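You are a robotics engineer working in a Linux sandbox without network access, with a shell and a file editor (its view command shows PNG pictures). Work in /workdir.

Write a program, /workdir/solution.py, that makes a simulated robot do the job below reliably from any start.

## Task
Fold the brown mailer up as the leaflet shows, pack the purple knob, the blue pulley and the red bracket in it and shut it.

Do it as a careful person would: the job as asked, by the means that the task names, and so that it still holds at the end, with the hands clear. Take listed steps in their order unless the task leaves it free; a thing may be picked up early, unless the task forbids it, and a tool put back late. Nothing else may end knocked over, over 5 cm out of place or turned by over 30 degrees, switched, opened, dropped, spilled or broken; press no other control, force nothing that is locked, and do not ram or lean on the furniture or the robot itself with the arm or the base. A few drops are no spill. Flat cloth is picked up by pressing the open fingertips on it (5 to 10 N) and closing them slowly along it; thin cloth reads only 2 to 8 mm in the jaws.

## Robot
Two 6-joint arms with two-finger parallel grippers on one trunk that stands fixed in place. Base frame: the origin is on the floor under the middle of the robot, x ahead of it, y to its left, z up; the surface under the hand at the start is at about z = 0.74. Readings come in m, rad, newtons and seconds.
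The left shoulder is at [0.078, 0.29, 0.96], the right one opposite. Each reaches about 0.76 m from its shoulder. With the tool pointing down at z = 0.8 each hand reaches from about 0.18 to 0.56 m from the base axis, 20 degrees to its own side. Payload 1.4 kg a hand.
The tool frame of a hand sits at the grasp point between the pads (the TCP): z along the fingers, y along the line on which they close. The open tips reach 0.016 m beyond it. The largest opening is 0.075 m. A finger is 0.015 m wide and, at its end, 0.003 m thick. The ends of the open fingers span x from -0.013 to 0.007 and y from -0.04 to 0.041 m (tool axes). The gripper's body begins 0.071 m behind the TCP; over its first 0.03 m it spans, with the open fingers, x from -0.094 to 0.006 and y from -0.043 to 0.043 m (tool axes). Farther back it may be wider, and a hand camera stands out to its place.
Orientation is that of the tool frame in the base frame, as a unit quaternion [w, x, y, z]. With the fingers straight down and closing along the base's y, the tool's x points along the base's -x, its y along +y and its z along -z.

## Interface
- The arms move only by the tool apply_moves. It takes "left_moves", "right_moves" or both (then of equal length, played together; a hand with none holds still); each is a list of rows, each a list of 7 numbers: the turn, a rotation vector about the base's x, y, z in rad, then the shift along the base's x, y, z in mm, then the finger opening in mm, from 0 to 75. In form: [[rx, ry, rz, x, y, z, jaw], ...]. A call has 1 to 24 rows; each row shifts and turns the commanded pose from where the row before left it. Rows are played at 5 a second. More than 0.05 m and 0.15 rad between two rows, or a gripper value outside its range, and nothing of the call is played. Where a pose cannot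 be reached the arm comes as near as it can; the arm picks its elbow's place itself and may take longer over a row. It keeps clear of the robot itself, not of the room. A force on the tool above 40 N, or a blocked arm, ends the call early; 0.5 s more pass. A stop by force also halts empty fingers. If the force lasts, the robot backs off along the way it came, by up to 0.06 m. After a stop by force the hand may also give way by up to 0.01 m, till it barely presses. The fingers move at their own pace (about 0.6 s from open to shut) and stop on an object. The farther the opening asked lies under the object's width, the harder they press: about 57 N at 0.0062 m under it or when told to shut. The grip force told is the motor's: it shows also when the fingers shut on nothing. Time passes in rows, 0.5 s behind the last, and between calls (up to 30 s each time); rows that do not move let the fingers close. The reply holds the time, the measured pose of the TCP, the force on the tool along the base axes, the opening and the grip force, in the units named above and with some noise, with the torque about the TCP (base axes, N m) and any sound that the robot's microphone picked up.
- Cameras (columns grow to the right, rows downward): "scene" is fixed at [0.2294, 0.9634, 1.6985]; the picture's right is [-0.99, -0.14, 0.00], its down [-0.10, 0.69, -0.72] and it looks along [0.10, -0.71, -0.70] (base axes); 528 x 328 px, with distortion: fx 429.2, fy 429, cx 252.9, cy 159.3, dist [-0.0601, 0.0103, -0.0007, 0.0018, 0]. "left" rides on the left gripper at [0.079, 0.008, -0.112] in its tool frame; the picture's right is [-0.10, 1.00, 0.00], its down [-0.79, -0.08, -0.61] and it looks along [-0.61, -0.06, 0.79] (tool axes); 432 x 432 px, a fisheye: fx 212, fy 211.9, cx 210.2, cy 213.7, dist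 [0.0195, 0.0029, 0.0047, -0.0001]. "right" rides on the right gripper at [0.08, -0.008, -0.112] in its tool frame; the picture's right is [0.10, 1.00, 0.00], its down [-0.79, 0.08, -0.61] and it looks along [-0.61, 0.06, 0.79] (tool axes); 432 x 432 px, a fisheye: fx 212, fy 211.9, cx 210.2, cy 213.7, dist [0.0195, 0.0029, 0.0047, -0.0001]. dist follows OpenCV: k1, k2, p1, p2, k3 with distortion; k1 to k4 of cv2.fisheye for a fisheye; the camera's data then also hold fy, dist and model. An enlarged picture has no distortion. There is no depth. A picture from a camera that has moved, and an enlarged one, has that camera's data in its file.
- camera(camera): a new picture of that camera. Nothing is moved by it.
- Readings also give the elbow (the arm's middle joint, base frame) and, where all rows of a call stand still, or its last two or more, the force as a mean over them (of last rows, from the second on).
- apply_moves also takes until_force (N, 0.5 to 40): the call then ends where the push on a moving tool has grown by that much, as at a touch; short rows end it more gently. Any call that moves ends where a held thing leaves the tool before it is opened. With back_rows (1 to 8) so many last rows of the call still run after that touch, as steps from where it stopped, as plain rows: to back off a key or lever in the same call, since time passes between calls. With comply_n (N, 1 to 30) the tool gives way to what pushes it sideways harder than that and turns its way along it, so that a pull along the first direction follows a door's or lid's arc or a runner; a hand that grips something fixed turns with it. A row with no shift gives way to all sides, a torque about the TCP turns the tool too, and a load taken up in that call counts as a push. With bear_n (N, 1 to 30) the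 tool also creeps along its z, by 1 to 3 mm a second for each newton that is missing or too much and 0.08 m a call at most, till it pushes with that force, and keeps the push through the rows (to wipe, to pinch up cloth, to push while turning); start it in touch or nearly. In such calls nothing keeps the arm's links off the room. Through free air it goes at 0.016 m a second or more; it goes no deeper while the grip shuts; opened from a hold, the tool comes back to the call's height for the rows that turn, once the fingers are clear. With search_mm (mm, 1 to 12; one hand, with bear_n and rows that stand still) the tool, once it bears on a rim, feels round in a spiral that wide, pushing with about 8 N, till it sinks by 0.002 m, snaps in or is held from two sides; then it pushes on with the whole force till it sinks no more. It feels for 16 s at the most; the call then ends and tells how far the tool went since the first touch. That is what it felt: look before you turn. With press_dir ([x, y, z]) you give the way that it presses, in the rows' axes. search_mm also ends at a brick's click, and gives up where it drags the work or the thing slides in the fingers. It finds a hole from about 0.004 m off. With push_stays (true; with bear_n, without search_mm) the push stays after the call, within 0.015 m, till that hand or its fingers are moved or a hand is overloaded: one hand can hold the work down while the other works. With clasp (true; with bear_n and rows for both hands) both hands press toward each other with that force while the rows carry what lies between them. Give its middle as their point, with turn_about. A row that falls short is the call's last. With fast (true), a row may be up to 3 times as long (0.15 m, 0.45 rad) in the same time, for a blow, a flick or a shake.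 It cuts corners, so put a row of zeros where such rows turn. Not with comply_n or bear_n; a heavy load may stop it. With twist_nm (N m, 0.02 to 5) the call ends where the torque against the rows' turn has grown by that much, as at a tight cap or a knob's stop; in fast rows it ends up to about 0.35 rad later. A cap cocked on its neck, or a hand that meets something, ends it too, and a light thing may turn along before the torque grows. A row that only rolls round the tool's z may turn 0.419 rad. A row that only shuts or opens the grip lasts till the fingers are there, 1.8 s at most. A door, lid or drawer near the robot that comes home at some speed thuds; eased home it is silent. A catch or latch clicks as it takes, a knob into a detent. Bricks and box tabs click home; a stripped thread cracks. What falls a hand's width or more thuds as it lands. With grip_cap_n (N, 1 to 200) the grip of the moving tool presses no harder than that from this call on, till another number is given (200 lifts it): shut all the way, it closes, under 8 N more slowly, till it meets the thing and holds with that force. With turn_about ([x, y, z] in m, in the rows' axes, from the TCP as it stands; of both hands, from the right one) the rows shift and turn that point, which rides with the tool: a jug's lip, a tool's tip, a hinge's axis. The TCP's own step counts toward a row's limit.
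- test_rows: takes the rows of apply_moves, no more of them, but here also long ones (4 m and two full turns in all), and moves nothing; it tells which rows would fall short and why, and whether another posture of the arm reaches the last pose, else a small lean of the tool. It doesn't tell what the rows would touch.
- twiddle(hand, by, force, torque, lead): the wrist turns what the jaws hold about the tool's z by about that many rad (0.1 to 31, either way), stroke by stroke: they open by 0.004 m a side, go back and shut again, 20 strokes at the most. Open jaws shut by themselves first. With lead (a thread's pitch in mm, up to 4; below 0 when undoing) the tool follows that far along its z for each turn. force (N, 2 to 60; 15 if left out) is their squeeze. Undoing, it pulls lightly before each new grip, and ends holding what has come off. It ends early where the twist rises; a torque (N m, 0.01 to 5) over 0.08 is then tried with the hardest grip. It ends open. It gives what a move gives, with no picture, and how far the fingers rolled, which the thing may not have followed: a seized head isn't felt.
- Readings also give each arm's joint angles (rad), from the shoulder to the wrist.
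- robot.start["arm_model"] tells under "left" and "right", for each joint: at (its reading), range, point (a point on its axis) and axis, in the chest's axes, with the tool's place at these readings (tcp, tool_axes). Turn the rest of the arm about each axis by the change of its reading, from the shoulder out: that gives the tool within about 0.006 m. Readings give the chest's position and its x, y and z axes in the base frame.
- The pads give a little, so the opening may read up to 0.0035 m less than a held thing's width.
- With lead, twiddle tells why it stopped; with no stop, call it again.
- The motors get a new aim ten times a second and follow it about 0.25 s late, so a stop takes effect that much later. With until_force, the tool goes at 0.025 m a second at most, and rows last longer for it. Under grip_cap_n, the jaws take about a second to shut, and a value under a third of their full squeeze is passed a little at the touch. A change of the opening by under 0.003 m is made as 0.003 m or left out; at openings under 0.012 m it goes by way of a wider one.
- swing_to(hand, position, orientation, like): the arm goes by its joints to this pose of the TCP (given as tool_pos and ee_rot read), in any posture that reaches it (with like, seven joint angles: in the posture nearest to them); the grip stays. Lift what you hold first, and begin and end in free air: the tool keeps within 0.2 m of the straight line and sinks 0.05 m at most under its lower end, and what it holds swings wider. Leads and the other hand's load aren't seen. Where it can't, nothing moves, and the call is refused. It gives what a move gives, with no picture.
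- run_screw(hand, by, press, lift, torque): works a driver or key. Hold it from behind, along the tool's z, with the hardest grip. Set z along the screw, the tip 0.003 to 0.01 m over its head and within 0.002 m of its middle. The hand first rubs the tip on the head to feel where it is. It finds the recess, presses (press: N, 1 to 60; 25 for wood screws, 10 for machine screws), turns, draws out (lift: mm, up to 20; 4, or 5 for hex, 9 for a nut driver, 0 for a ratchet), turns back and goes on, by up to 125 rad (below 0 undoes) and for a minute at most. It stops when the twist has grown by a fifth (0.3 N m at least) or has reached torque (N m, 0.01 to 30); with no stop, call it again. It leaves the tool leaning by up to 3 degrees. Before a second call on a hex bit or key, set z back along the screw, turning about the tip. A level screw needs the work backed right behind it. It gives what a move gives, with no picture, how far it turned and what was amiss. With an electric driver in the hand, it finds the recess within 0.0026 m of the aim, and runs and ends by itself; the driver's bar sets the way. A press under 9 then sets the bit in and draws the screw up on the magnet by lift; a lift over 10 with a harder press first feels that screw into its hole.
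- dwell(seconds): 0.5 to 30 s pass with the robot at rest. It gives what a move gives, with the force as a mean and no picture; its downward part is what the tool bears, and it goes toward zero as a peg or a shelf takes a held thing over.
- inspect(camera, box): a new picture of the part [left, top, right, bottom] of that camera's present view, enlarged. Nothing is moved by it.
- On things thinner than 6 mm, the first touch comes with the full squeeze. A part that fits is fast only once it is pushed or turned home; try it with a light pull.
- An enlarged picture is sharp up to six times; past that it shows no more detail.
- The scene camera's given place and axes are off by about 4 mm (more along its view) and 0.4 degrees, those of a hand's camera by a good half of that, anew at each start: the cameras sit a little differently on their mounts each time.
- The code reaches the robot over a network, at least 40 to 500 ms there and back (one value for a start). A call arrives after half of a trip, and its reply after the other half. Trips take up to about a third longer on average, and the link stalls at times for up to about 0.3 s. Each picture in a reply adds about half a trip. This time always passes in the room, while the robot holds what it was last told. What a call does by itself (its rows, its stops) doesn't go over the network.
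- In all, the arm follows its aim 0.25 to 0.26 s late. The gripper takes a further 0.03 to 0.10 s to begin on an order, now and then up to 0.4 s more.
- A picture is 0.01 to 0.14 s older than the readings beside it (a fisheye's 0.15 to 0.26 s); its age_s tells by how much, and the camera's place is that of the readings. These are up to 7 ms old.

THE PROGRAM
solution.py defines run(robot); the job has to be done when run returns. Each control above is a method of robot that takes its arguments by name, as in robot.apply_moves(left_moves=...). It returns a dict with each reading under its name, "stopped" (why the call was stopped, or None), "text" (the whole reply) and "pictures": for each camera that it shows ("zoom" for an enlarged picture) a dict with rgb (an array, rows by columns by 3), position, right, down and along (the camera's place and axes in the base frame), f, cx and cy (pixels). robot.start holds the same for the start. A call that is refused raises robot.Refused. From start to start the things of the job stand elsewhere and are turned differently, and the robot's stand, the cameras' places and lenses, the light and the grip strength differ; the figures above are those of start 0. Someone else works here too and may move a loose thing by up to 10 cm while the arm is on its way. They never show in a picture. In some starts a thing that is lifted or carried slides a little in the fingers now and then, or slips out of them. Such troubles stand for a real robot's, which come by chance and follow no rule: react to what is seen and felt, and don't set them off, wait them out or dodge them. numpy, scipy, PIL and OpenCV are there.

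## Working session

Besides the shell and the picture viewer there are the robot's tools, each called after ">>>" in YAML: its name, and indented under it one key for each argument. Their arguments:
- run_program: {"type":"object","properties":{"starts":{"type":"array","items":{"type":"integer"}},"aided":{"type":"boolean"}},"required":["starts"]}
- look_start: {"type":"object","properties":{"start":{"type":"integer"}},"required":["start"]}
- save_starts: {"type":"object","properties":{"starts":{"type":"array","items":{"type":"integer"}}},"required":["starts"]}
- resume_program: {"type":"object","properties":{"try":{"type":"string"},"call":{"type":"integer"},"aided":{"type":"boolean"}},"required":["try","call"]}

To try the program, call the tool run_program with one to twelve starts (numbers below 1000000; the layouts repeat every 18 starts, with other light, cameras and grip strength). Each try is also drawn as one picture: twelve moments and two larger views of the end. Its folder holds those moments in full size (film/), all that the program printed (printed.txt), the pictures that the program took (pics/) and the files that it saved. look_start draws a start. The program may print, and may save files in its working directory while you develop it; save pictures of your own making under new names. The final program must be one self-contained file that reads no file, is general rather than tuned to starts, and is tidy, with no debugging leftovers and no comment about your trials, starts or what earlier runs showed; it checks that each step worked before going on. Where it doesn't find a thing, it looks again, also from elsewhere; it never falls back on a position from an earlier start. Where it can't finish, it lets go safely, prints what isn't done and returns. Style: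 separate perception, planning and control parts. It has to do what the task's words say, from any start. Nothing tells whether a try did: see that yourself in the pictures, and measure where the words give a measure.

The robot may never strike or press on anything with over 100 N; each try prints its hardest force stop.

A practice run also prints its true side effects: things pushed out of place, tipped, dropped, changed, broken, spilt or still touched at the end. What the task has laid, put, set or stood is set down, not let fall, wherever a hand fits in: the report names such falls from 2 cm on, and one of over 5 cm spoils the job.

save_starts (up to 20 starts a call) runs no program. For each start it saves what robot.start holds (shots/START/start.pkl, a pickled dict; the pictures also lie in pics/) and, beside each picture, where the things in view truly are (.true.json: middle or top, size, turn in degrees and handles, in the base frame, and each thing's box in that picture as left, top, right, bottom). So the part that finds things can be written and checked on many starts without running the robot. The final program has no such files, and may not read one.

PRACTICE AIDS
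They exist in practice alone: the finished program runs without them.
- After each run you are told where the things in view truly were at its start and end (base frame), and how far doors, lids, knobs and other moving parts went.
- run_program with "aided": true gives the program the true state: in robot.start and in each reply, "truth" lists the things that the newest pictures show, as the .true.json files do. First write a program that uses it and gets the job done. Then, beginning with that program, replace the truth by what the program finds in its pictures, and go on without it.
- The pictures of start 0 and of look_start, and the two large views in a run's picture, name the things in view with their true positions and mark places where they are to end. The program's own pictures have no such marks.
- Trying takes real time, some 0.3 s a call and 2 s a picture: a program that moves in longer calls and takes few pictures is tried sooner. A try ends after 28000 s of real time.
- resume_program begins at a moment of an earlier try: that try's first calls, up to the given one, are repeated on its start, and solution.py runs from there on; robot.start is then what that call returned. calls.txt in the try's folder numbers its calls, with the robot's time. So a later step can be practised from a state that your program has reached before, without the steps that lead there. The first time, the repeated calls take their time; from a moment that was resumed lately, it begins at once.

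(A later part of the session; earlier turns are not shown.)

```bash
cd /workdir; cat dev/mv.py dev/steps.py
```

```text
from geo import *
from pnp import *
from body import *
from ctl import Arm, lerp, nsteps, DOWN, HANDS, SIDE, TIP, poly_dist
from scipy.spatial import cKDTree
import pickle,time,os
from collections import namedtuple
OTHER={'left':'right','right':'left'}
STIFF=np.array([80,80,80,10,10,10.])
Aim=namedtuple('Aim','T jaw push step')
def attitude(yaw,lean=(0,0)):
    return rotv(np.radians([-lean[1],lean[0],0]))@rz(yaw)@DOWN
def low_corner(R,jaw):
    return min((R@[x,y,TIP])[2] for x in(-7,4) for y in(-jaw/2-2.5,jaw/2+2.5))
def aim(B,s,p,yaw=0,lean=(0,0),jaw=0,finger=0,push=(0,0,0),step=30):
    """p: fingertip in the box frame as the left hand sees it (s=-1 mirrors); z is that of the tip's lowest corner"""
    m=np.array([1,s,1]); R=attitude(s*yaw,(lean[0],s*lean[1])); f=s*finger
    at=np.array([-1.5,f*jaw/2,TIP]); ys=(at[1],at[1]+2.5*f) if f else (-jaw/2-2.5,jaw/2+2.5)
    t=np.array(p,float)*m-R@at; t[2]=p[2]-min((R@[x,y,TIP])[2] for x in(-7,4) for y in ys)
    return Aim(B@pose(R,t),jaw,B[:3,:3]@(np.array(push,float)*m),step)
class Mv:
    def __init__(s,robot):
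        s.robot=robot; s.start=s.r=robot.start; s.arm={h:Arm(robot.start,h) for h in HANDS}; s.calls=0; s.truth={}; s.seen(robot.start); s.npic=0; s.pic=robot.start['pictures']['left']; s.fix()
    def fix(s):
        for a in s.arm.values():
            if not hasattr(a,'push'): a.push=np.zeros(3)
        if not hasattr(s,'ang'): s.ang={}
        if not hasattr(s,'fresh'): s.fresh=[]
    def __getstate__(s):
        d={k:v for k,v in s.__dict__.items() if k not in('robot','start','trace','f')}; d['r']={k:v for k,v in s.r.items() if k!='pictures'}; return d
    def auto(s):
        if s.robot: os.makedirs('ck',exist_ok=True); pickle.dump(s,open(f'ck/{s.calls}.pkl','wb'))
    @staticmethod
    def load(robot,run,call=None):
        import glob
        d=glob.glob(f'/workdir/runs/{run:03d}_*')[0]
        o=pickle.load(open(f'{d}/ck/{call}.pkl' if call else f'{d}/ck_cal.pkl','rb')); s=Mv.__new__(Mv); s.__dict__.update(o.__dict__); s.robot=robot or None; s.fix(); return s
    def log(s,*a):
        if s.robot:
            with open('log.txt','a') as f: print(f"[{s.calls} t{s.r.get('t',0):.0f}]",*a,file=f)
    def seen(s,r):
        if 'truth' in r: s.fresh=[]
        for t in r.get('truth',[]): s.truth[t['name']]=t; s.fresh.append(t['name'])
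    def angles(s):
        A={k:round(s.truth['brown mailer '+v]['now']) for k,v in TRUE.items() if 'brown mailer '+v in s.fresh}
        if 'brown mailer' in s.fresh:
            I=inv(truth_box([s.truth['brown mailer']]))
            for k,kids,sg in (('back',('lid','bearL','bearR'),1),('front',('fearL','fearR'),-1)):
                for c in kids:
                    if k not in A and c in A: p=app(I,1000*np.array(s.truth['brown mailer '+TRUE[c]]['pivot'])); A[k]=round(np.degrees(np.arctan2(p[2]-1.4,sg*p[0]-61.5)))
        return A
    def call(s,name,**kw):
        if s.robot is None:
            s.calls+=1
            for a in s.arm.values(): a.q=a.qg.copy()
            return dict(s.r,pictures={c:s.pic for c in ('left','right','scene','zoom')},stopped=None)
        r=getattr(s.robot,name)(**kw); s.calls+=1; s.seen(r)
        if 't' in r:
            s.r=r
            for h,a in s.arm.items(): a.q=a.kin.ik(tool_read(r,h),np.array(r[h+'_joint angles'])[a.kin.idx])[0]
            extra={k:v for k,v in r.items() if k not in('stopped','text','t','truth','pictures','chest position','chest axes') and not k.startswith(('left_','right_')) and 'joints allow' not in k and 'so far' not in k}
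            if r['stopped'] or extra: s.log('!!',r['stopped'] or '',extra)
            if r['stopped'] and 'now the measured' in r['stopped']:
                for h,a in s.arm.items():
                    if True: a.cmd=tool_read(r,h); a.qg=a.q.copy(); a.goal=a.true(); a.push=np.zeros(3)
        s.auto()
        return r
    def rows(s,h,aims):
        a=s.arm[h]; A=Aim(a.goal,a.jaw,a.push,0); out=[]
        for b in aims:
            n=max(nsteps(A.T,b.T,b.step,0.11),int(np.ceil(np.linalg.norm(b.push-A.push)/6)),int(np.ceil(abs(b.jaw-A.jaw)/25)))
            for t in np.arange(1,n+1)/n: out.append((lerp(A.T,b.T,t),A.jaw+(b.jaw-A.jaw)*t,A.push+(b.push-A.push)*t))
            A=b
        return out
    def move(s,aims,tag='',wait=0,ang={},**opt):
        paths={h:s.rows(h,v) for h,v in aims.items()}
        n=max(len(p) for p in paths.values())+wait; rows={}; Q={}
        for h,p in paths.items():
            a=s.arm[h]; p=p+[p[-1]]*(n-len(p)); rows[h]=[]; ref=a.qg.copy(); q=a.qg; worst=(1,None); Q[h]=[]
            for T,jaw,push in p:
                q,e=a.solve(T,q); Q[h].append((q,jaw))
                if e[0]>3: raise RuntimeError(f'IK short {h} {e} {np.degrees(q)} {T[:3,3]}')
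                if e[1]>worst[0]: worst=(round(e[1]),np.round(np.degrees(q)))
                d=q-ref; mv=np.abs(d)>np.radians(0.12); a.dir=np.where(mv,np.sign(d),a.dir*0.8); ref=np.where(mv,q,ref)
                F,pt,ax=a.kin.chain(q); bias=np.cross(ax,app(F,[0,0,TIP])-pt)@push/1000/STIFF
                C=a.kin.fk(np.clip(q+a.lag*a.dir+bias,*a.kin.rng.T))
                turn=vec(C[:3,:3]@a.cmd[:3,:3].T); sh=C[:3,3]-a.cmd[:3,3]
                k=min(1,0.148/max(np.linalg.norm(turn),1e-9),49.5/max(np.linalg.norm(sh),1e-9)); turn*=k; sh*=k
                a.cmd=pose(rotv(turn)@a.cmd[:3,:3],a.cmd[:3,3]+sh)
                rows[h].append([*map(float,turn),*map(float,sh),float(jaw)])
            a.goal,a.jaw,a.push=p[-1]; a.qg=q
            if worst[0]>1: s.log('IK lean',h,worst) if s.robot else print('   IK lean',h,worst)
        if s.robot is None: s.clear(tag,Q,n,ang)
        s.ang={**s.ang,**ang}
        for k in range(0,n,24):
            if s.robot and any(np.any(a.push) for a in s.arm.values()):
                t=s.call('test_rows',**{h+'_moves':v[k:k+24] for h,v in rows.items()})['text']
                if 'fall short' in t: s.log('TEST',tag,t); raise RuntimeError(t)
            r=s.call('apply_moves',**{h+'_moves':v[k:k+24] for h,v in rows.items()},**opt)
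            if 'out of reach' in r['text']: raise RuntimeError('out of reach')
            if r['stopped']: break
        if tag and s.robot: s.status(tag,*aims)
        return r
    def cloud(s,h,q,jaw):
        a=s.arm[h]; H=hand_points(jaw); A=app(a.base,arm_points(a.kin,q+a.off(q)))
        return np.concatenate([app(a.true(q),H),A]),np.r_[H[:,2],np.full(len(A),-300)]
    def clear(s,tag,Q,n,ang):
        from fast import Hand,report,brief
        m={}; old=dict(s.ang)
        for i in sorted(set(range(0,n,2))|{n-1}):
            A={**old,**{k:old.get(k,0)+(v-old.get(k,0))*(i+1)/n for k,v in ang.items()}}
            HS=[Hand(h,s.arm[h].true(q),jaw) for h in HANDS for q,jaw in [Q[h][i] if h in Q else (s.arm[h].qg,s.arm[h].jaw)]]
            B=s.B@pose(None,[0,0,A.get('lift',0)])@about([61.5,0,THICK/2],[0,1,0],np.radians(A.get('tilt',0)))@about([-61.5,0,THICK/2],[0,-1,0],np.radians(A.get('pitch',0))); A['front']=A.get('front',0)
            rep=report(B,A,HS,touch=getattr(s,'touch',()))
            for h in Q:
                P=Hand(h,s.arm[h].kin.fk(Q[h][i][0]),Q[h][i][1]).points(); rep[h[0]+'.platR']=np.hypot(np.maximum(P[:,0]-160,0),np.maximum(P[:,2]-850,0)).min()-10
            for k,v in rep.items():
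                if v<m.get(k,(1e9,))[0] and not(k[1]=='.' and {'l':'left','r':'right'}[k[0]] not in Q and '/' not in k): m[k]=(v,i)
        if tag in os.environ.get('V','').split(',') and tag:
            s.ang=A; s.render(tag,{H.h:H.points() for H in HS})
        best={}
        for k,(v,i) in sorted(m.items(),key=lambda t:t[1][0]):
            g=k[:2]+k.split('/')[-1] if '/' in k else k[:2] if k[:2]=='hh' else k
            if v<(16 if k[:2]=='hh' else 6 if 'joint' in k else 10): best.setdefault(g,f'{k}:{v:.0f}@{i}')
        if best or os.environ.get('Q'): print(f'{tag or "-"} n{n}',*best.values(),*[np.round(np.degrees(Q[h][-1][0])).astype(int).tolist() for h in Q if os.environ.get('Q')])
    def dwell(s,t,tag=''):
        s.call('dwell',seconds=t)
        if tag and s.robot: s.status(tag)
    def err(s,h):
        a=s.arm[h]; return app(a.true(),[0,0,TIP])-app(a.goal,[0,0,TIP])
    def level(s,h,z=0):
        """the lowest fingertip corner rests at height z over the table"""
        if s.robot is None: return
        a=s.arm[h]; T=a.true(); d=T[2,3]+low_corner(T[:3,:3],a.jaw)-TABLE-z
        a.x=a.x.copy(); a.x[8]-=d; a.apply(a.x); a.goal=a.true(a.qg); s.log('level',h,round(d,1)); s.auto()
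    def status(s,tag,*hs):
        f=lambda v:','.join(f'{x:.0f}' for x in v); R=s.B[:3,:3].T
        o=' '.join(f"{h[0]}:e({f(R@s.err(h))}) F({f(R@s.r[h+'_wrist_force'])})"+(f" r({f(R@np.degrees(vec(s.arm[h].true()[:3,:3]@s.arm[h].goal[:3,:3].T)))})" if np.degrees(np.linalg.norm(vec(s.arm[h].true()[:3,:3]@s.arm[h].goal[:3,:3].T)))>2 else '')+(f" w{1000*s.r[h+'_grip_width']:.1f}" if abs(1000*s.r[h+'_grip_width']-s.arm[h].jaw)>1.5 else '') for h in hs)
        t=s.truth['brown mailer']; b=inv(s.B)@truth_box([t]); A=s.angles(); old=s.__dict__.setdefault('shown',{})
        ch={k:v for k,v in A.items() if abs(v-old.get(k,0))>1}; old.update(ch)
        s.log(tag,o,' '.join(f'{k}={v}' for k,v in ch.items()),f"box({f(b[:2,3])},{np.degrees(vec(b[:3,:3])[2]):.0f})",f"tilt{t['tilt']}" if t['tilt'] else '')
    def locate(s):
        if s.robot: s.B=truth_box([s.truth['brown mailer']]); s.auto()
    def look(s,h): return Cam(s.call('camera',camera=h)['pictures'][h])
    def snap(s,name,at=(0,0,30),half=55):
        if s.robot is None: return
        x,y=s.scene.proj(app(s.B,at)); x=np.clip(x,half*1.5,528-half*1.5); y=np.clip(y,half,328-half)
        p=s.call('inspect',camera='scene',box=[int(x-half*1.5),int(y-half),int(x+half*1.5),int(y+half)])['pictures']['zoom']
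        s.npic+=1; im=p['rgb'][:,:,::-1].copy(); cv2.putText(im,f'{s.calls} {name}',(4,16),0,0.55,(0,255,255),1,cv2.LINE_AA); cv2.imwrite(f's_{s.npic:03d}_{name}.png',im)
    def peek(s,name,h,at=None,half=45):
        """enlarged hand picture round a box-frame point (default: that hand's tip)"""
        if s.robot is None: return
        a=s.arm[h]; P=app(a.true(),[0,0,TIP]) if at is None else app(s.B,at); cam=Cam(s.pic)
        x,y=np.clip(cam.proj(P,a.true()@a.mount),[half*1.5,half],[432-half*1.5,432-half])
        p=s.call('inspect',camera=h,box=[int(x-half*1.5),int(y-half),int(x+half*1.5),int(y+half)])['pictures']['zoom']
        s.npic+=1; im=p['rgb'][:,:,::-1].copy(); im=(255*(im/255)**0.7).astype(np.uint8); cv2.putText(im,f'{s.calls} {name}',(4,16),0,0.55,(0,255,255),1,cv2.LINE_AA); cv2.imwrite(f's_{s.npic:03d}_{name}.png',im)
    def shot(s,name,h):
        if s.robot is None: return
        p=s.call('camera',camera=h)['pictures'][h]; s.npic+=1; im=(255*(p['rgb'][::-1,::-1,::-1]/255)**0.8).astype(np.uint8).copy()
        cv2.putText(im,f'{s.calls} {name} {h}',(4,16),0,0.55,(0,255,255),1,cv2.LINE_AA); cv2.imwrite(f's_{s.npic:03d}_{name}.png',im)
        a=s.arm[h]; pickle.dump(dict(pic=p,cam=a.true()@a.mount,B=s.B,truth=dict(s.truth),fresh=s.fresh,hands={k:(b.true(),b.jaw) for k,b in s.arm.items()},h=h),open(f'v_{s.npic:03d}_{name}.pkl','wb'))
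    def render(s,tag,cl,views=((180,5),(270,5),(180,89)),size=400):
        PT=panel_poses({**s.ang,**getattr(s,'show',{})}); ims=[]
        for az,el in views:
            V=np.array([[0,1,0],[0,0,-1],[-1,0,0]])@ry(el)@rz(-az); im=np.full((size,size,3),255,np.uint8); sc=size/640
            pr=lambda P:(P-[0,0,130 if el<45 else 0])@V.T*sc+[size/2,size/2,0]
            Qs=[pr(app(PT[k],np.c_[v[3],np.full(len(v[3]),THICK/2)])) for k,v in PANELS.items()]
            for Q in Qs: cv2.fillPoly(im,[np.int32(Q[:,:2])],(170,205,230))
            for Q in Qs: cv2.polylines(im,[np.int32(Q[:,:2])],True,(30,60,110),1)
            for h,P in cl.items():
                for p in pr(app(inv(s.B),P)): cv2.circle(im,(int(p[0]),int(p[1])),0,(0,0,200) if h=='left' else (200,0,0),1)
            cv2.putText(im,tag,(4,16),0,0.5,(0,0,0),1); ims.append(im)
        s.pics=getattr(s,'pics',[])+[np.hstack(ims)]; cv2.imwrite('/workdir/view/a.png',np.vstack(s.pics))
from mv import *
cosd=lambda a:np.cos(np.radians(a)); sind=lambda a:np.sin(np.radians(a))
def at(C,h,**fixed):
    return lambda p,**kw:aim(C.B,SIDE[h],p,**{**fixed,**kw})
def hold(C,h,u,v,force=15,above=25,**kw):
    f=at(C,h,**kw)
    return [f((u,v,above))],[f((u,v,THICK),step=10),f((u,v,THICK),push=(0,0,-force))]
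def local_err(C,h): return C.B[:3,:3].T@C.err(h)*[1,SIDE[h],1]
def truth_angles(C): return {k:C.truth['brown mailer '+v]['now'] for k,v in TRUE.items() if 'brown mailer '+v in C.truth}
def pry(C,h,hinge,out,R,rise=36,N=8,others=({},{}),yaw=0,finger=1,extra=(0,0),above=80,jaw=46):
    """lift the free edge that lies R beyond the hinge point in direction out"""
    o=np.array(out,float); f=at(C,h,yaw=yaw,lean=8*o+extra,jaw=jaw,finger=finger); H=np.array(hinge,float)
    P=lambda x,z:(*(H+o*x),z); push=lambda a,b:(*(-a*o),-b)
    C.move({h:[f(P(R+6,above)),f(P(R+6,15))],**others[0]})
    C.move({h:[f(P(R+6,0),step=8),f(P(R+6,0),push=push(0,6))],**others[1]},'touch'); C.level(h); C.locate()
    C.move({h:[f(P(R+2,0),push=push(2,6)),f(P(R-1,0),push=push(4,6)),f(P(R-1,0),push=push(6,5)),f(P(R-1,0),push=push(N,3))]},'edge')
    C.move({h:[f(P(R-1,2),push=push(N,0))]+[f(P((R-1)*cosd(a),2+R*sind(a)),push=push(N,0),step=4) for a in np.linspace(0,rise,5)[1:]]},'carry')
    return f,P
def back_wall(C,h='left',fore=-18):
    o=OTHER[h]
    up,down=hold(C,o,165,10,force=18,yaw=0,lean=(-18,22),jaw=0)
    C.touch=('wingL','lid','back','tuck','bearL')
    f,P=pry(C,h,(197,87),(0,1),49,36,8,({o:up},{o:down}),extra=(fore,0),above=60)
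    C.move({h:[f(P(46,32)),f(P(60,30))]},'off')
    back_over(C,h,fore)
def back_over(C,h='left',fore=-18):
    o=OTHER[h]; C.touch=('wingL','lid','back','tuck','bearL')
    off,_=hold(C,o,165,10,force=18,yaw=0,lean=(-18,22),jaw=0); up,down=hold(C,o,-35,15,yaw=-70,lean=(-10,30),jaw=20)
    w=at(C,h,lean=(-5,48)); w0=at(C,h,lean=(fore+4,48))
    C.move({h:[w0((185,152,30)),w0((185,144,3),step=8)],o:off+up+down},'ready')
    C.move({h:[w0((185,110,3),step=6)]},'wedge')
    arc=lambda a,r,v,**kw:w((61.5+r*cosd(a),v,r*sind(a)),step=10,**kw)
    C.move({h:[w0((179,98,21),step=8),arc(25,110,88)]},'a25')
    C.move({h:[arc(40,90,80),arc(55,72,78)]},'a55')
    C.move({h:[arc(70,60,76),arc(85,52,76)]},'a85')
    C.move({h:[arc(100,50,76),arc(115,50,76)]},'a115'); C.shot('a115',o)
    C.move({h:[arc(128,50,76),arc(140,50,76)]},'a140'); C.shot('a140',h)
    C.dwell(4)
    C.move({h:[arc(110,50,76),arc(80,55,76),arc(50,70,80),w((110,170,60))]},'free')
MIR=np.diag([1,-1,1,1.])
def local(C,h,T): return C.B@(T if h=='left' else MIR@T@MIR)
def held(C,h,panel,G,jaw=0):
    return lambda step=10,push=(0,0,0),**ang:Aim(local(C,h,panel_poses(ang)[panel]@G),jaw,C.B[:3,:3]@(np.array(push,float)*[1,SIDE[h],1]),step)
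def back_pinch(C,h='left',fore=-14,phi=35):
    o=OTHER[h]; C.touch=('wingL','lid','back','tuck','bearL')
    off,_=hold(C,o,165,10,force=18,yaw=0,lean=(-18,22),jaw=0); up,down=hold(C,o,0,-25,20,yaw=-20,lean=(-15,25),jaw=0)
    R=rx(-90)@ry(fore)@DOWN; G=pose(R,np.array([197,87+22,THICK/2])-R@[-1.5,0,TIP])
    T=panel_poses(dict(wingL=phi))['wingL']@G
    def fork(v,z,J=30,step=8): return Aim(local(C,h,pose(T[:3,:3],np.array([197,v,z])-T[:3,:3]@[-1.5,J/2,TIP])),J,np.zeros(3),step)
    g=held(C,h,'wingL',G)
    C.move({h:[fork(150,30,step=30),fork(142,6)],o:off+up+down},'ready')
    C.move({h:[fork(120,7),g(wingL=phi,step=5)._replace(jaw=8),g(wingL=phi)]},'pinch',wait=3)
    for th,la in ((20,0),(45,-5),(70,-25),(95,-50),(120,-75),(135,-90),(150,-105)):
        C.move({h:[g(wingL=phi,back=th,lid=la)]},f'th{th}')
    C.shot('over',o); C.dwell(3)
    C.move({h:[g(wingL=phi,back=th,lid=la) for th,la in((130,-85),(110,-68),(88,-50))]},'back')
    T=g(wingL=phi,back=88,lid=-50); C.move({h:[T._replace(jaw=25),T._replace(jaw=25),T._replace(jaw=25,T=T.T@pose(None,[0,0,-45]))]},'free'); C.shot('free',h)
def wing_grip(C,h,th,phi,fore,lid=0,B=None,push=(0,0,0),step=12,jaw=0,lift=0):
    R=rx(-90)@ry(fore)@DOWN; G=pose(R,np.array([197,120,THICK/2])-R@[-3,0,TIP-11])
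    T=pose(None,[0,0,lift])@panel_poses(dict(back=th,lid=lid,wingL=phi))['wingL']@G; B=C.B if B is None else B
    return Aim(B@(T if h=='left' else MIR@T@MIR),jaw,B[:3,:3]@(np.array(push,float)*[1,SIDE[h],1]),step)
def back2(C,h='left',goal=pose(None,[410,0,TABLE])):
    o=OTHER[h]; C.touch=('wingL','lid','back','tuck','bearL')
    off,_=hold(C,o,165,10,force=18,yaw=0,lean=(-18,22),jaw=0); fl=lambda:hold(C,o,-25,-10,20,yaw=-20,lean=(-15,25),jaw=0); up,down=fl()
    g=lambda *a,**k:wing_grip(C,h,*a,**k); T=g(0,35,-14).T
    def fork(v,z,J=30,step=8):
        R=(inv(C.B)@T)[:3,:3]; R=R if h=='left' else MIR[:3,:3]@R@MIR[:3,:3]
        return Aim(local(C,h,pose(R,np.array([200,v,z])-R@[-1.5,J/2,TIP])),J,np.zeros(3),step)
    C.move({h:[fork(150,30,step=30),fork(142,6)],o:off+up+down},'ready')
    C.move({h:[fork(120,7),g(0,35,-14,step=5,jaw=8),g(0,35,-14)]},'pinch',wait=3)
    C.move({h:[g(20,35,-14),g(45,30,-5)]},'45')
    C.move({h:[g(60,25,10)]},'60',wait=2)
    C.move({h:[g(75,18,18)]},'75',wait=2)
    C.move({h:[g(90,10,22)]},'90',wait=2)
    C.move({h:[g(96,10,22)]},'96',wait=2)
    C.move({h:[g(90,10,22)]},'90',wait=2)
    C.move({h:[g(70,15,18)]},'70',wait=2)
    C.move({h:[g(55,18,15)]},'55',wait=2)
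    C.move({o:up},'off')
    C.move({h:[g(55,18,15,B=goal,lift=3),g(55,18,15,B=goal)]},'moved'); C.B=goal; C.shot('moved',o)
    if C.robot: C.status('goal',h)
    C.locate(); up,down=fl()
    C.move({o:up+down},'hold')
    C.move({h:[g(75,12,25),g(95,4,40,push=(0,0,-4)),g(115,0,48,push=(0,0,-10))]},'115')
    C.move({o:up+[at(C,o,yaw=-20,lean=(-10,30))((-60,150,110))]},'off')
    C.move({h:[g(130,-3,48,lid=-3,push=(0,0,-10))]},'130')
    C.move({h:[g(146,-5,48,lid=-5,push=(0,0,-10))]},'146'); C.shot('over',o); C.dwell(4,'held')
    C.move({h:[g(125,0,48,push=(0,0,-6)),g(105,0,48,push=(0,0,-2)),g(87,0,48)]},'87')
    T=g(87,0,48,jaw=25); C.move({h:[T,T,T._replace(T=T.T@pose(None,[0,0,-45]))]},'free'); C.shot('free',h)
def front_wall(C,h='left'):
    o=OTHER[h]; C.touch=('front','floor','fearL','fearR')
    far=at(C,o,yaw=-60,lean=(-10,30))((-30,130,110)); f0=at(C,h,yaw=-60,lean=(-8,0),jaw=36)
    C.move({h:[f0((-20,190,140)),f0((-125,110,100))],o:[far]},"ready")
    pry2(C,h,(-61.5,-21),(-1,0),58.5,38,10,holder(C,o,32,30,yaw=-90,lean=(-5,36)),yaw=-90,finger=-1,jaw=24,extra=(0,24),above=70,force=24,tilt=15)
    H=holder(C,o,22,65,yaw=-90,lean=(-10,36)); shift=[holder(C,o,32,30,yaw=-90,lean=(-5,36))(15),H(15),H(THICK,step=10),H(THICK,push=(0,0,-24))]
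    def g(a,push=3,lean=12):
        d=np.array([-cosd(a),sind(a)]); n=np.array([sind(a),cosd(a)]); pad=np.array([-sind(lean),cosd(lean)])
        tip=58.5*d-1.4*n-15*pad if a<90-lean else 43.5*d-1.4*n
        return at(C,h,yaw=-90,lean=(-lean,22),jaw=36,finger=-1,step=8)((-61.5+tip[0],68,1.4+tip[1]),push=(push*n[0],0,push*n[1]))
    s=at(C,h,yaw=-90,lean=(-12,22),jaw=36,finger=-1)
    C.move({h:[s((-130,68,34)),s((-128,68,4),step=10)],o:shift},'seat')
    C.move({h:[s((-116,68,4),step=5),g(30),g(42)]},'42')
    C.move({h:[g(a) for a in(54,66,78,90)]},'90')
    C.move({h:[g(a,4) for a in(105,120,135,150)]},'150'); C.shot('over',o); C.dwell(4,'held')
    C.move({h:[g(a,0) for a in(130,110,90,80)]+[s((-68,68,75))]},'free'); C.shot('free',h)

def pry2(C,h,hinge,out,R,rise,N,holder,yaw=0,finger=1,extra=(0,0),above=80,jaw=46,force=22,up=30,tilt=8):
    """holder: function(z,push,step) in the other hand's frame"""
    g=OTHER[h]; o=np.array(out,float); f=at(C,h,yaw=yaw,lean=tilt*o+extra,jaw=jaw,finger=finger); H=np.array(hinge,float)
    P=lambda x,z:(*(H+o*x),z); push=lambda a,b:(*(-a*o),-b); back=lambda a:holder(THICK,push=(a*o[0],-a*o[1],-force))
    C.move({h:[f(P(R+7,above)),f(P(R+7,15))],g:[holder(max(above,up)),holder(up)]})
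    C.move({h:[f(P(R+7,0),step=8),f(P(R+7,0),push=push(0,6))],g:[holder(THICK,step=10),back(0)]},'touch'); C.level(h)
    C.move({h:[f(P(R+2,0),push=push(2,6)),f(P(R-1,0),push=push(4,6)),f(P(R-1,0),push=push(6,5)),f(P(R-1,0),push=push(N,3))],g:[back(0),back(1),back(2.5),back(N/2)]},'edge')
    C.move({h:[f(P(R-1,2),push=push(N,0))]+[f(P((R-1)*cosd(a),2+R*sind(a)),push=push(N,0),step=4) for a in np.linspace(0,rise,5)[1:]]},'carry')
    e=R*cosd(rise),R*sind(rise)
    C.move({h:[f(P(e[0]+6,e[1])),f(P(R+10,e[1]))],g:[back(0)]},'off')
    return f,P
def holder(C,h,u,v,**kw):
    f=at(C,h,**kw); return lambda z,**k:f((u,v,z),**k)
def front2(C,h='left',N=10,V=19,top=152):
    o=OTHER[h]; C.touch=('front','floor','fearL','fearR'); v=30
    H=lambda z,back=None,**k:at(C,o,yaw=-92,lean=(-11,41))((25,24,z),push=(0,0,0) if back is None else (-back,0,-V),**k)
    f=lambda u,z,push=(0,0,0),t=15,s=18,step=30:at(C,h,yaw=-90,finger=-1,jaw=24,lean=(-t,s))((u,v,z),push=push,step=step)
    far=at(C,o,yaw=-70,lean=(-10,35))((-10,100,110)); f0=at(C,h,yaw=-60,lean=(-8,10),jaw=24)
    C.move({h:[f0((-20,190,140)),f0((-125,110,100)),f(-127,70),f(-127,15)],o:[far,far,far,H(75),H(25)]},'ready')
    C.move({h:[f(-127,0,step=8),f(-127,0,(0,0,-6))],o:[H(THICK,step=10),H(THICK,0)]},'touch'); C.level(h)
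    C.move({h:[f(-122,0,(2,0,-6)),f(-119,0,(4,0,-6)),f(-119,0,(6,0,-5)),f(-119,0,(N,0,-3))],o:[H(THICK,b) for b in(0,1,3,N*0.6)]},'edge')
    def g(a):
        r=np.interp(a,[25,50,80],[57.5,51,44]); lag=np.interp(a,[25,50,80],[0,7,0]); n=np.array([sind(a),0,cosd(a)]); M=0.0042*(0.45*a+6)/0.044
        w=np.interp(a,[25,55],[1,0]); push=w*np.array([N,0,0])+(1-w)*M*n; b=a-lag
        return f(-61.5-r*cosd(b)-(1-w)*1.4*n[0],2+r*sind(b),push,t=np.interp(a,[90,145],[15,32]),s=np.interp(a,[25,110],[18,42]),step=5 if a<50 else 9),H(THICK,0.6*push[0])
    def go(angles,tag):
        P=[g(a) for a in angles]; C.ang['front']=angles[-1]; C.move({h:[p[0] for p in P],o:[p[1] for p in P]},tag)
    go([0,4,8,12,16,20,25],'25'); go([29,33,37,41,45,50,58],'58'); go([66,74,82,90],'90'); go([100,110,120],'120'); go([128,136,144,top],'over')
    C.shot('over',o); C.dwell(5,'held'); go([140,125,110],'110')
    C.ang['front']=80; C.move({h:[f(-66,46,s=35),f(-71,50,s=30),f(-71,80,s=30)],o:[H(THICK,0),H(THICK,0),H(THICK,0),H(30)]},'free'); C.shot('free',h)
class Wing:
    """poses of a hand that pinches the lid's wing"""
    def __init__(s,C,h,u=182): s.C,s.h,s.u,s.dv=C,h,u,0
    def T(s,th,phi,fore,pitch=0,lift=0,lid=0):
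        R=rx(-90)@ry(fore)@DOWN; G=pose(R,np.array([s.u,120,THICK/2])-R@[-3,0,TIP-11])
        return pose(None,[0,s.dv,lift])@about([-61.5,0,THICK/2],[0,-1,0],np.radians(pitch))@panel_poses(dict(back=th,wingL=phi,lid=lid))['wingL']@G
    def __call__(s,th,phi,fore,pitch=0,lift=0,lid=0,B=None,push=(0,0,0),step=14,jaw=0):
        B=s.C.B if B is None else B; T=s.T(th,phi,fore,pitch,lift,lid)
        return Aim(B@(T if s.h=='left' else MIR@T@MIR),jaw,B[:3,:3]@(np.array(push,float)*[1,SIDE[s.h],1]),step)
    def refit(s,th,phi,fore):
        g=lambda T:app(T,[-3,0,TIP-11]); p=g(inv(s.C.B)@s.C.arm[s.h].true())*[1,SIDE[s.h],1]; n=g(s.T(th,phi,fore)); rad=lambda p:np.hypot(p[0]-61.5,p[2]-1.4)
        s.u+=np.clip(rad(p)-rad(n),-6,6); s.dv+=p[1]-n[1]; s.C.log('refit',round(s.u,1),round(s.dv,1),np.round(p-n))
def back3(C,h='left',goal=pose(None,[400,0,TABLE])):
    o=OTHER[h]; C.touch=('wingL','lid','back','tuck','bearL'); g=Wing(C,h)
    off,_=hold(C,o,165,10,force=18,yaw=0,lean=(-18,22),jaw=0); fl=lambda:hold(C,o,-25,0,20,yaw=-20,lean=(-15,25),jaw=0); up,down=fl()
    def fork(v,z,J=30,step=8):
        R=g.T(0,35,-14)[:3,:3]; return Aim(local(C,h,pose(R,np.array([g.u+3,v,z])-R@[-1.5,J/2,TIP])),J,np.zeros(3),step)
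    C.move({h:[fork(150,30,step=30),fork(142,6)],o:off+up+down},'ready')
    C.move({h:[fork(120,7),g(0,35,-14,step=5,jaw=8),g(0,35,-14)]},'pinch',wait=3)
    C.move({h:[g(20,35,-14),g(45,30,-5),g(60,25,10),g(75,18,18),g(98,10,22)]},'98',wait=3)
    C.move({h:[g(75,15,18),g(55,18,15)]},'55'); C.ang['back']=55
    C.move({o:up},'off')
    C.move({h:[g(55,18,15,B=goal,lift=3),g(55,18,15,B=goal)]},'moved'); C.B=goal
    C.locate(); g.refit(55,18,15)
    up,down=hold(C,o,-88,0,18,above=30,yaw=-30,lean=(-15,25),jaw=0)
    C.move({o:up+down},'hold')
    C.move({h:[g(50,18,15,10),g(45,15,18,25),g(42,12,22,40),g(42,10,24,52)]},'pitch',wait=6); C.snap('pitch',at=(0,0,100),half=80)
    C.move({o:[up[0],hold(C,o,-110,60,above=70,yaw=-30,lean=(-15,25))[0][0]]},'off')
    C.move({h:[g(45,12,22,40),g(48,15,18,25),g(50,18,15,10),g(52,18,15)]},'down')
    C.locate(); g.refit(52,18,15); up,down=fl(); C.ang['front']=22
    C.move({o:[hold(C,o,-25,0,above=60,yaw=-20,lean=(-15,25))[0][0]]+up+down},'hold')
    C.move({h:[g(75,12,25),g(94,4,38,push=(0,0,-3))]},'94'); C.ang['back']=94
    C.move({h:[g(96,4,39,push=(0,0,-6))],o:up+[at(C,o,yaw=-20,lean=(-15,25))((-85,0,75)),at(C,o,yaw=-20,lean=(-10,30))((-90,190,110))]},'off')
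    for th,l in ((108,-2),(122,-5),(137,-8),(150,-10)): C.move({h:[g(th,0,44,lid=l,push=(0,0,-6))]},str(th)); C.ang['back']=th
    C.shot('over',o); C.dwell(6,'held')
    C.move({h:[g(125,0,44,lid=-5,push=(0,0,-4)),g(105,0,44,lid=-4,push=(0,0,-2)),g(90,0,44,lid=-3)]},'87'); C.ang['back']=87
    T=g(90,0,44,lid=-3,jaw=30); C.move({h:[T,T,T._replace(T=T.T@pose(None,[0,0,-70]))]},'free'); C.shot('free',h)
```

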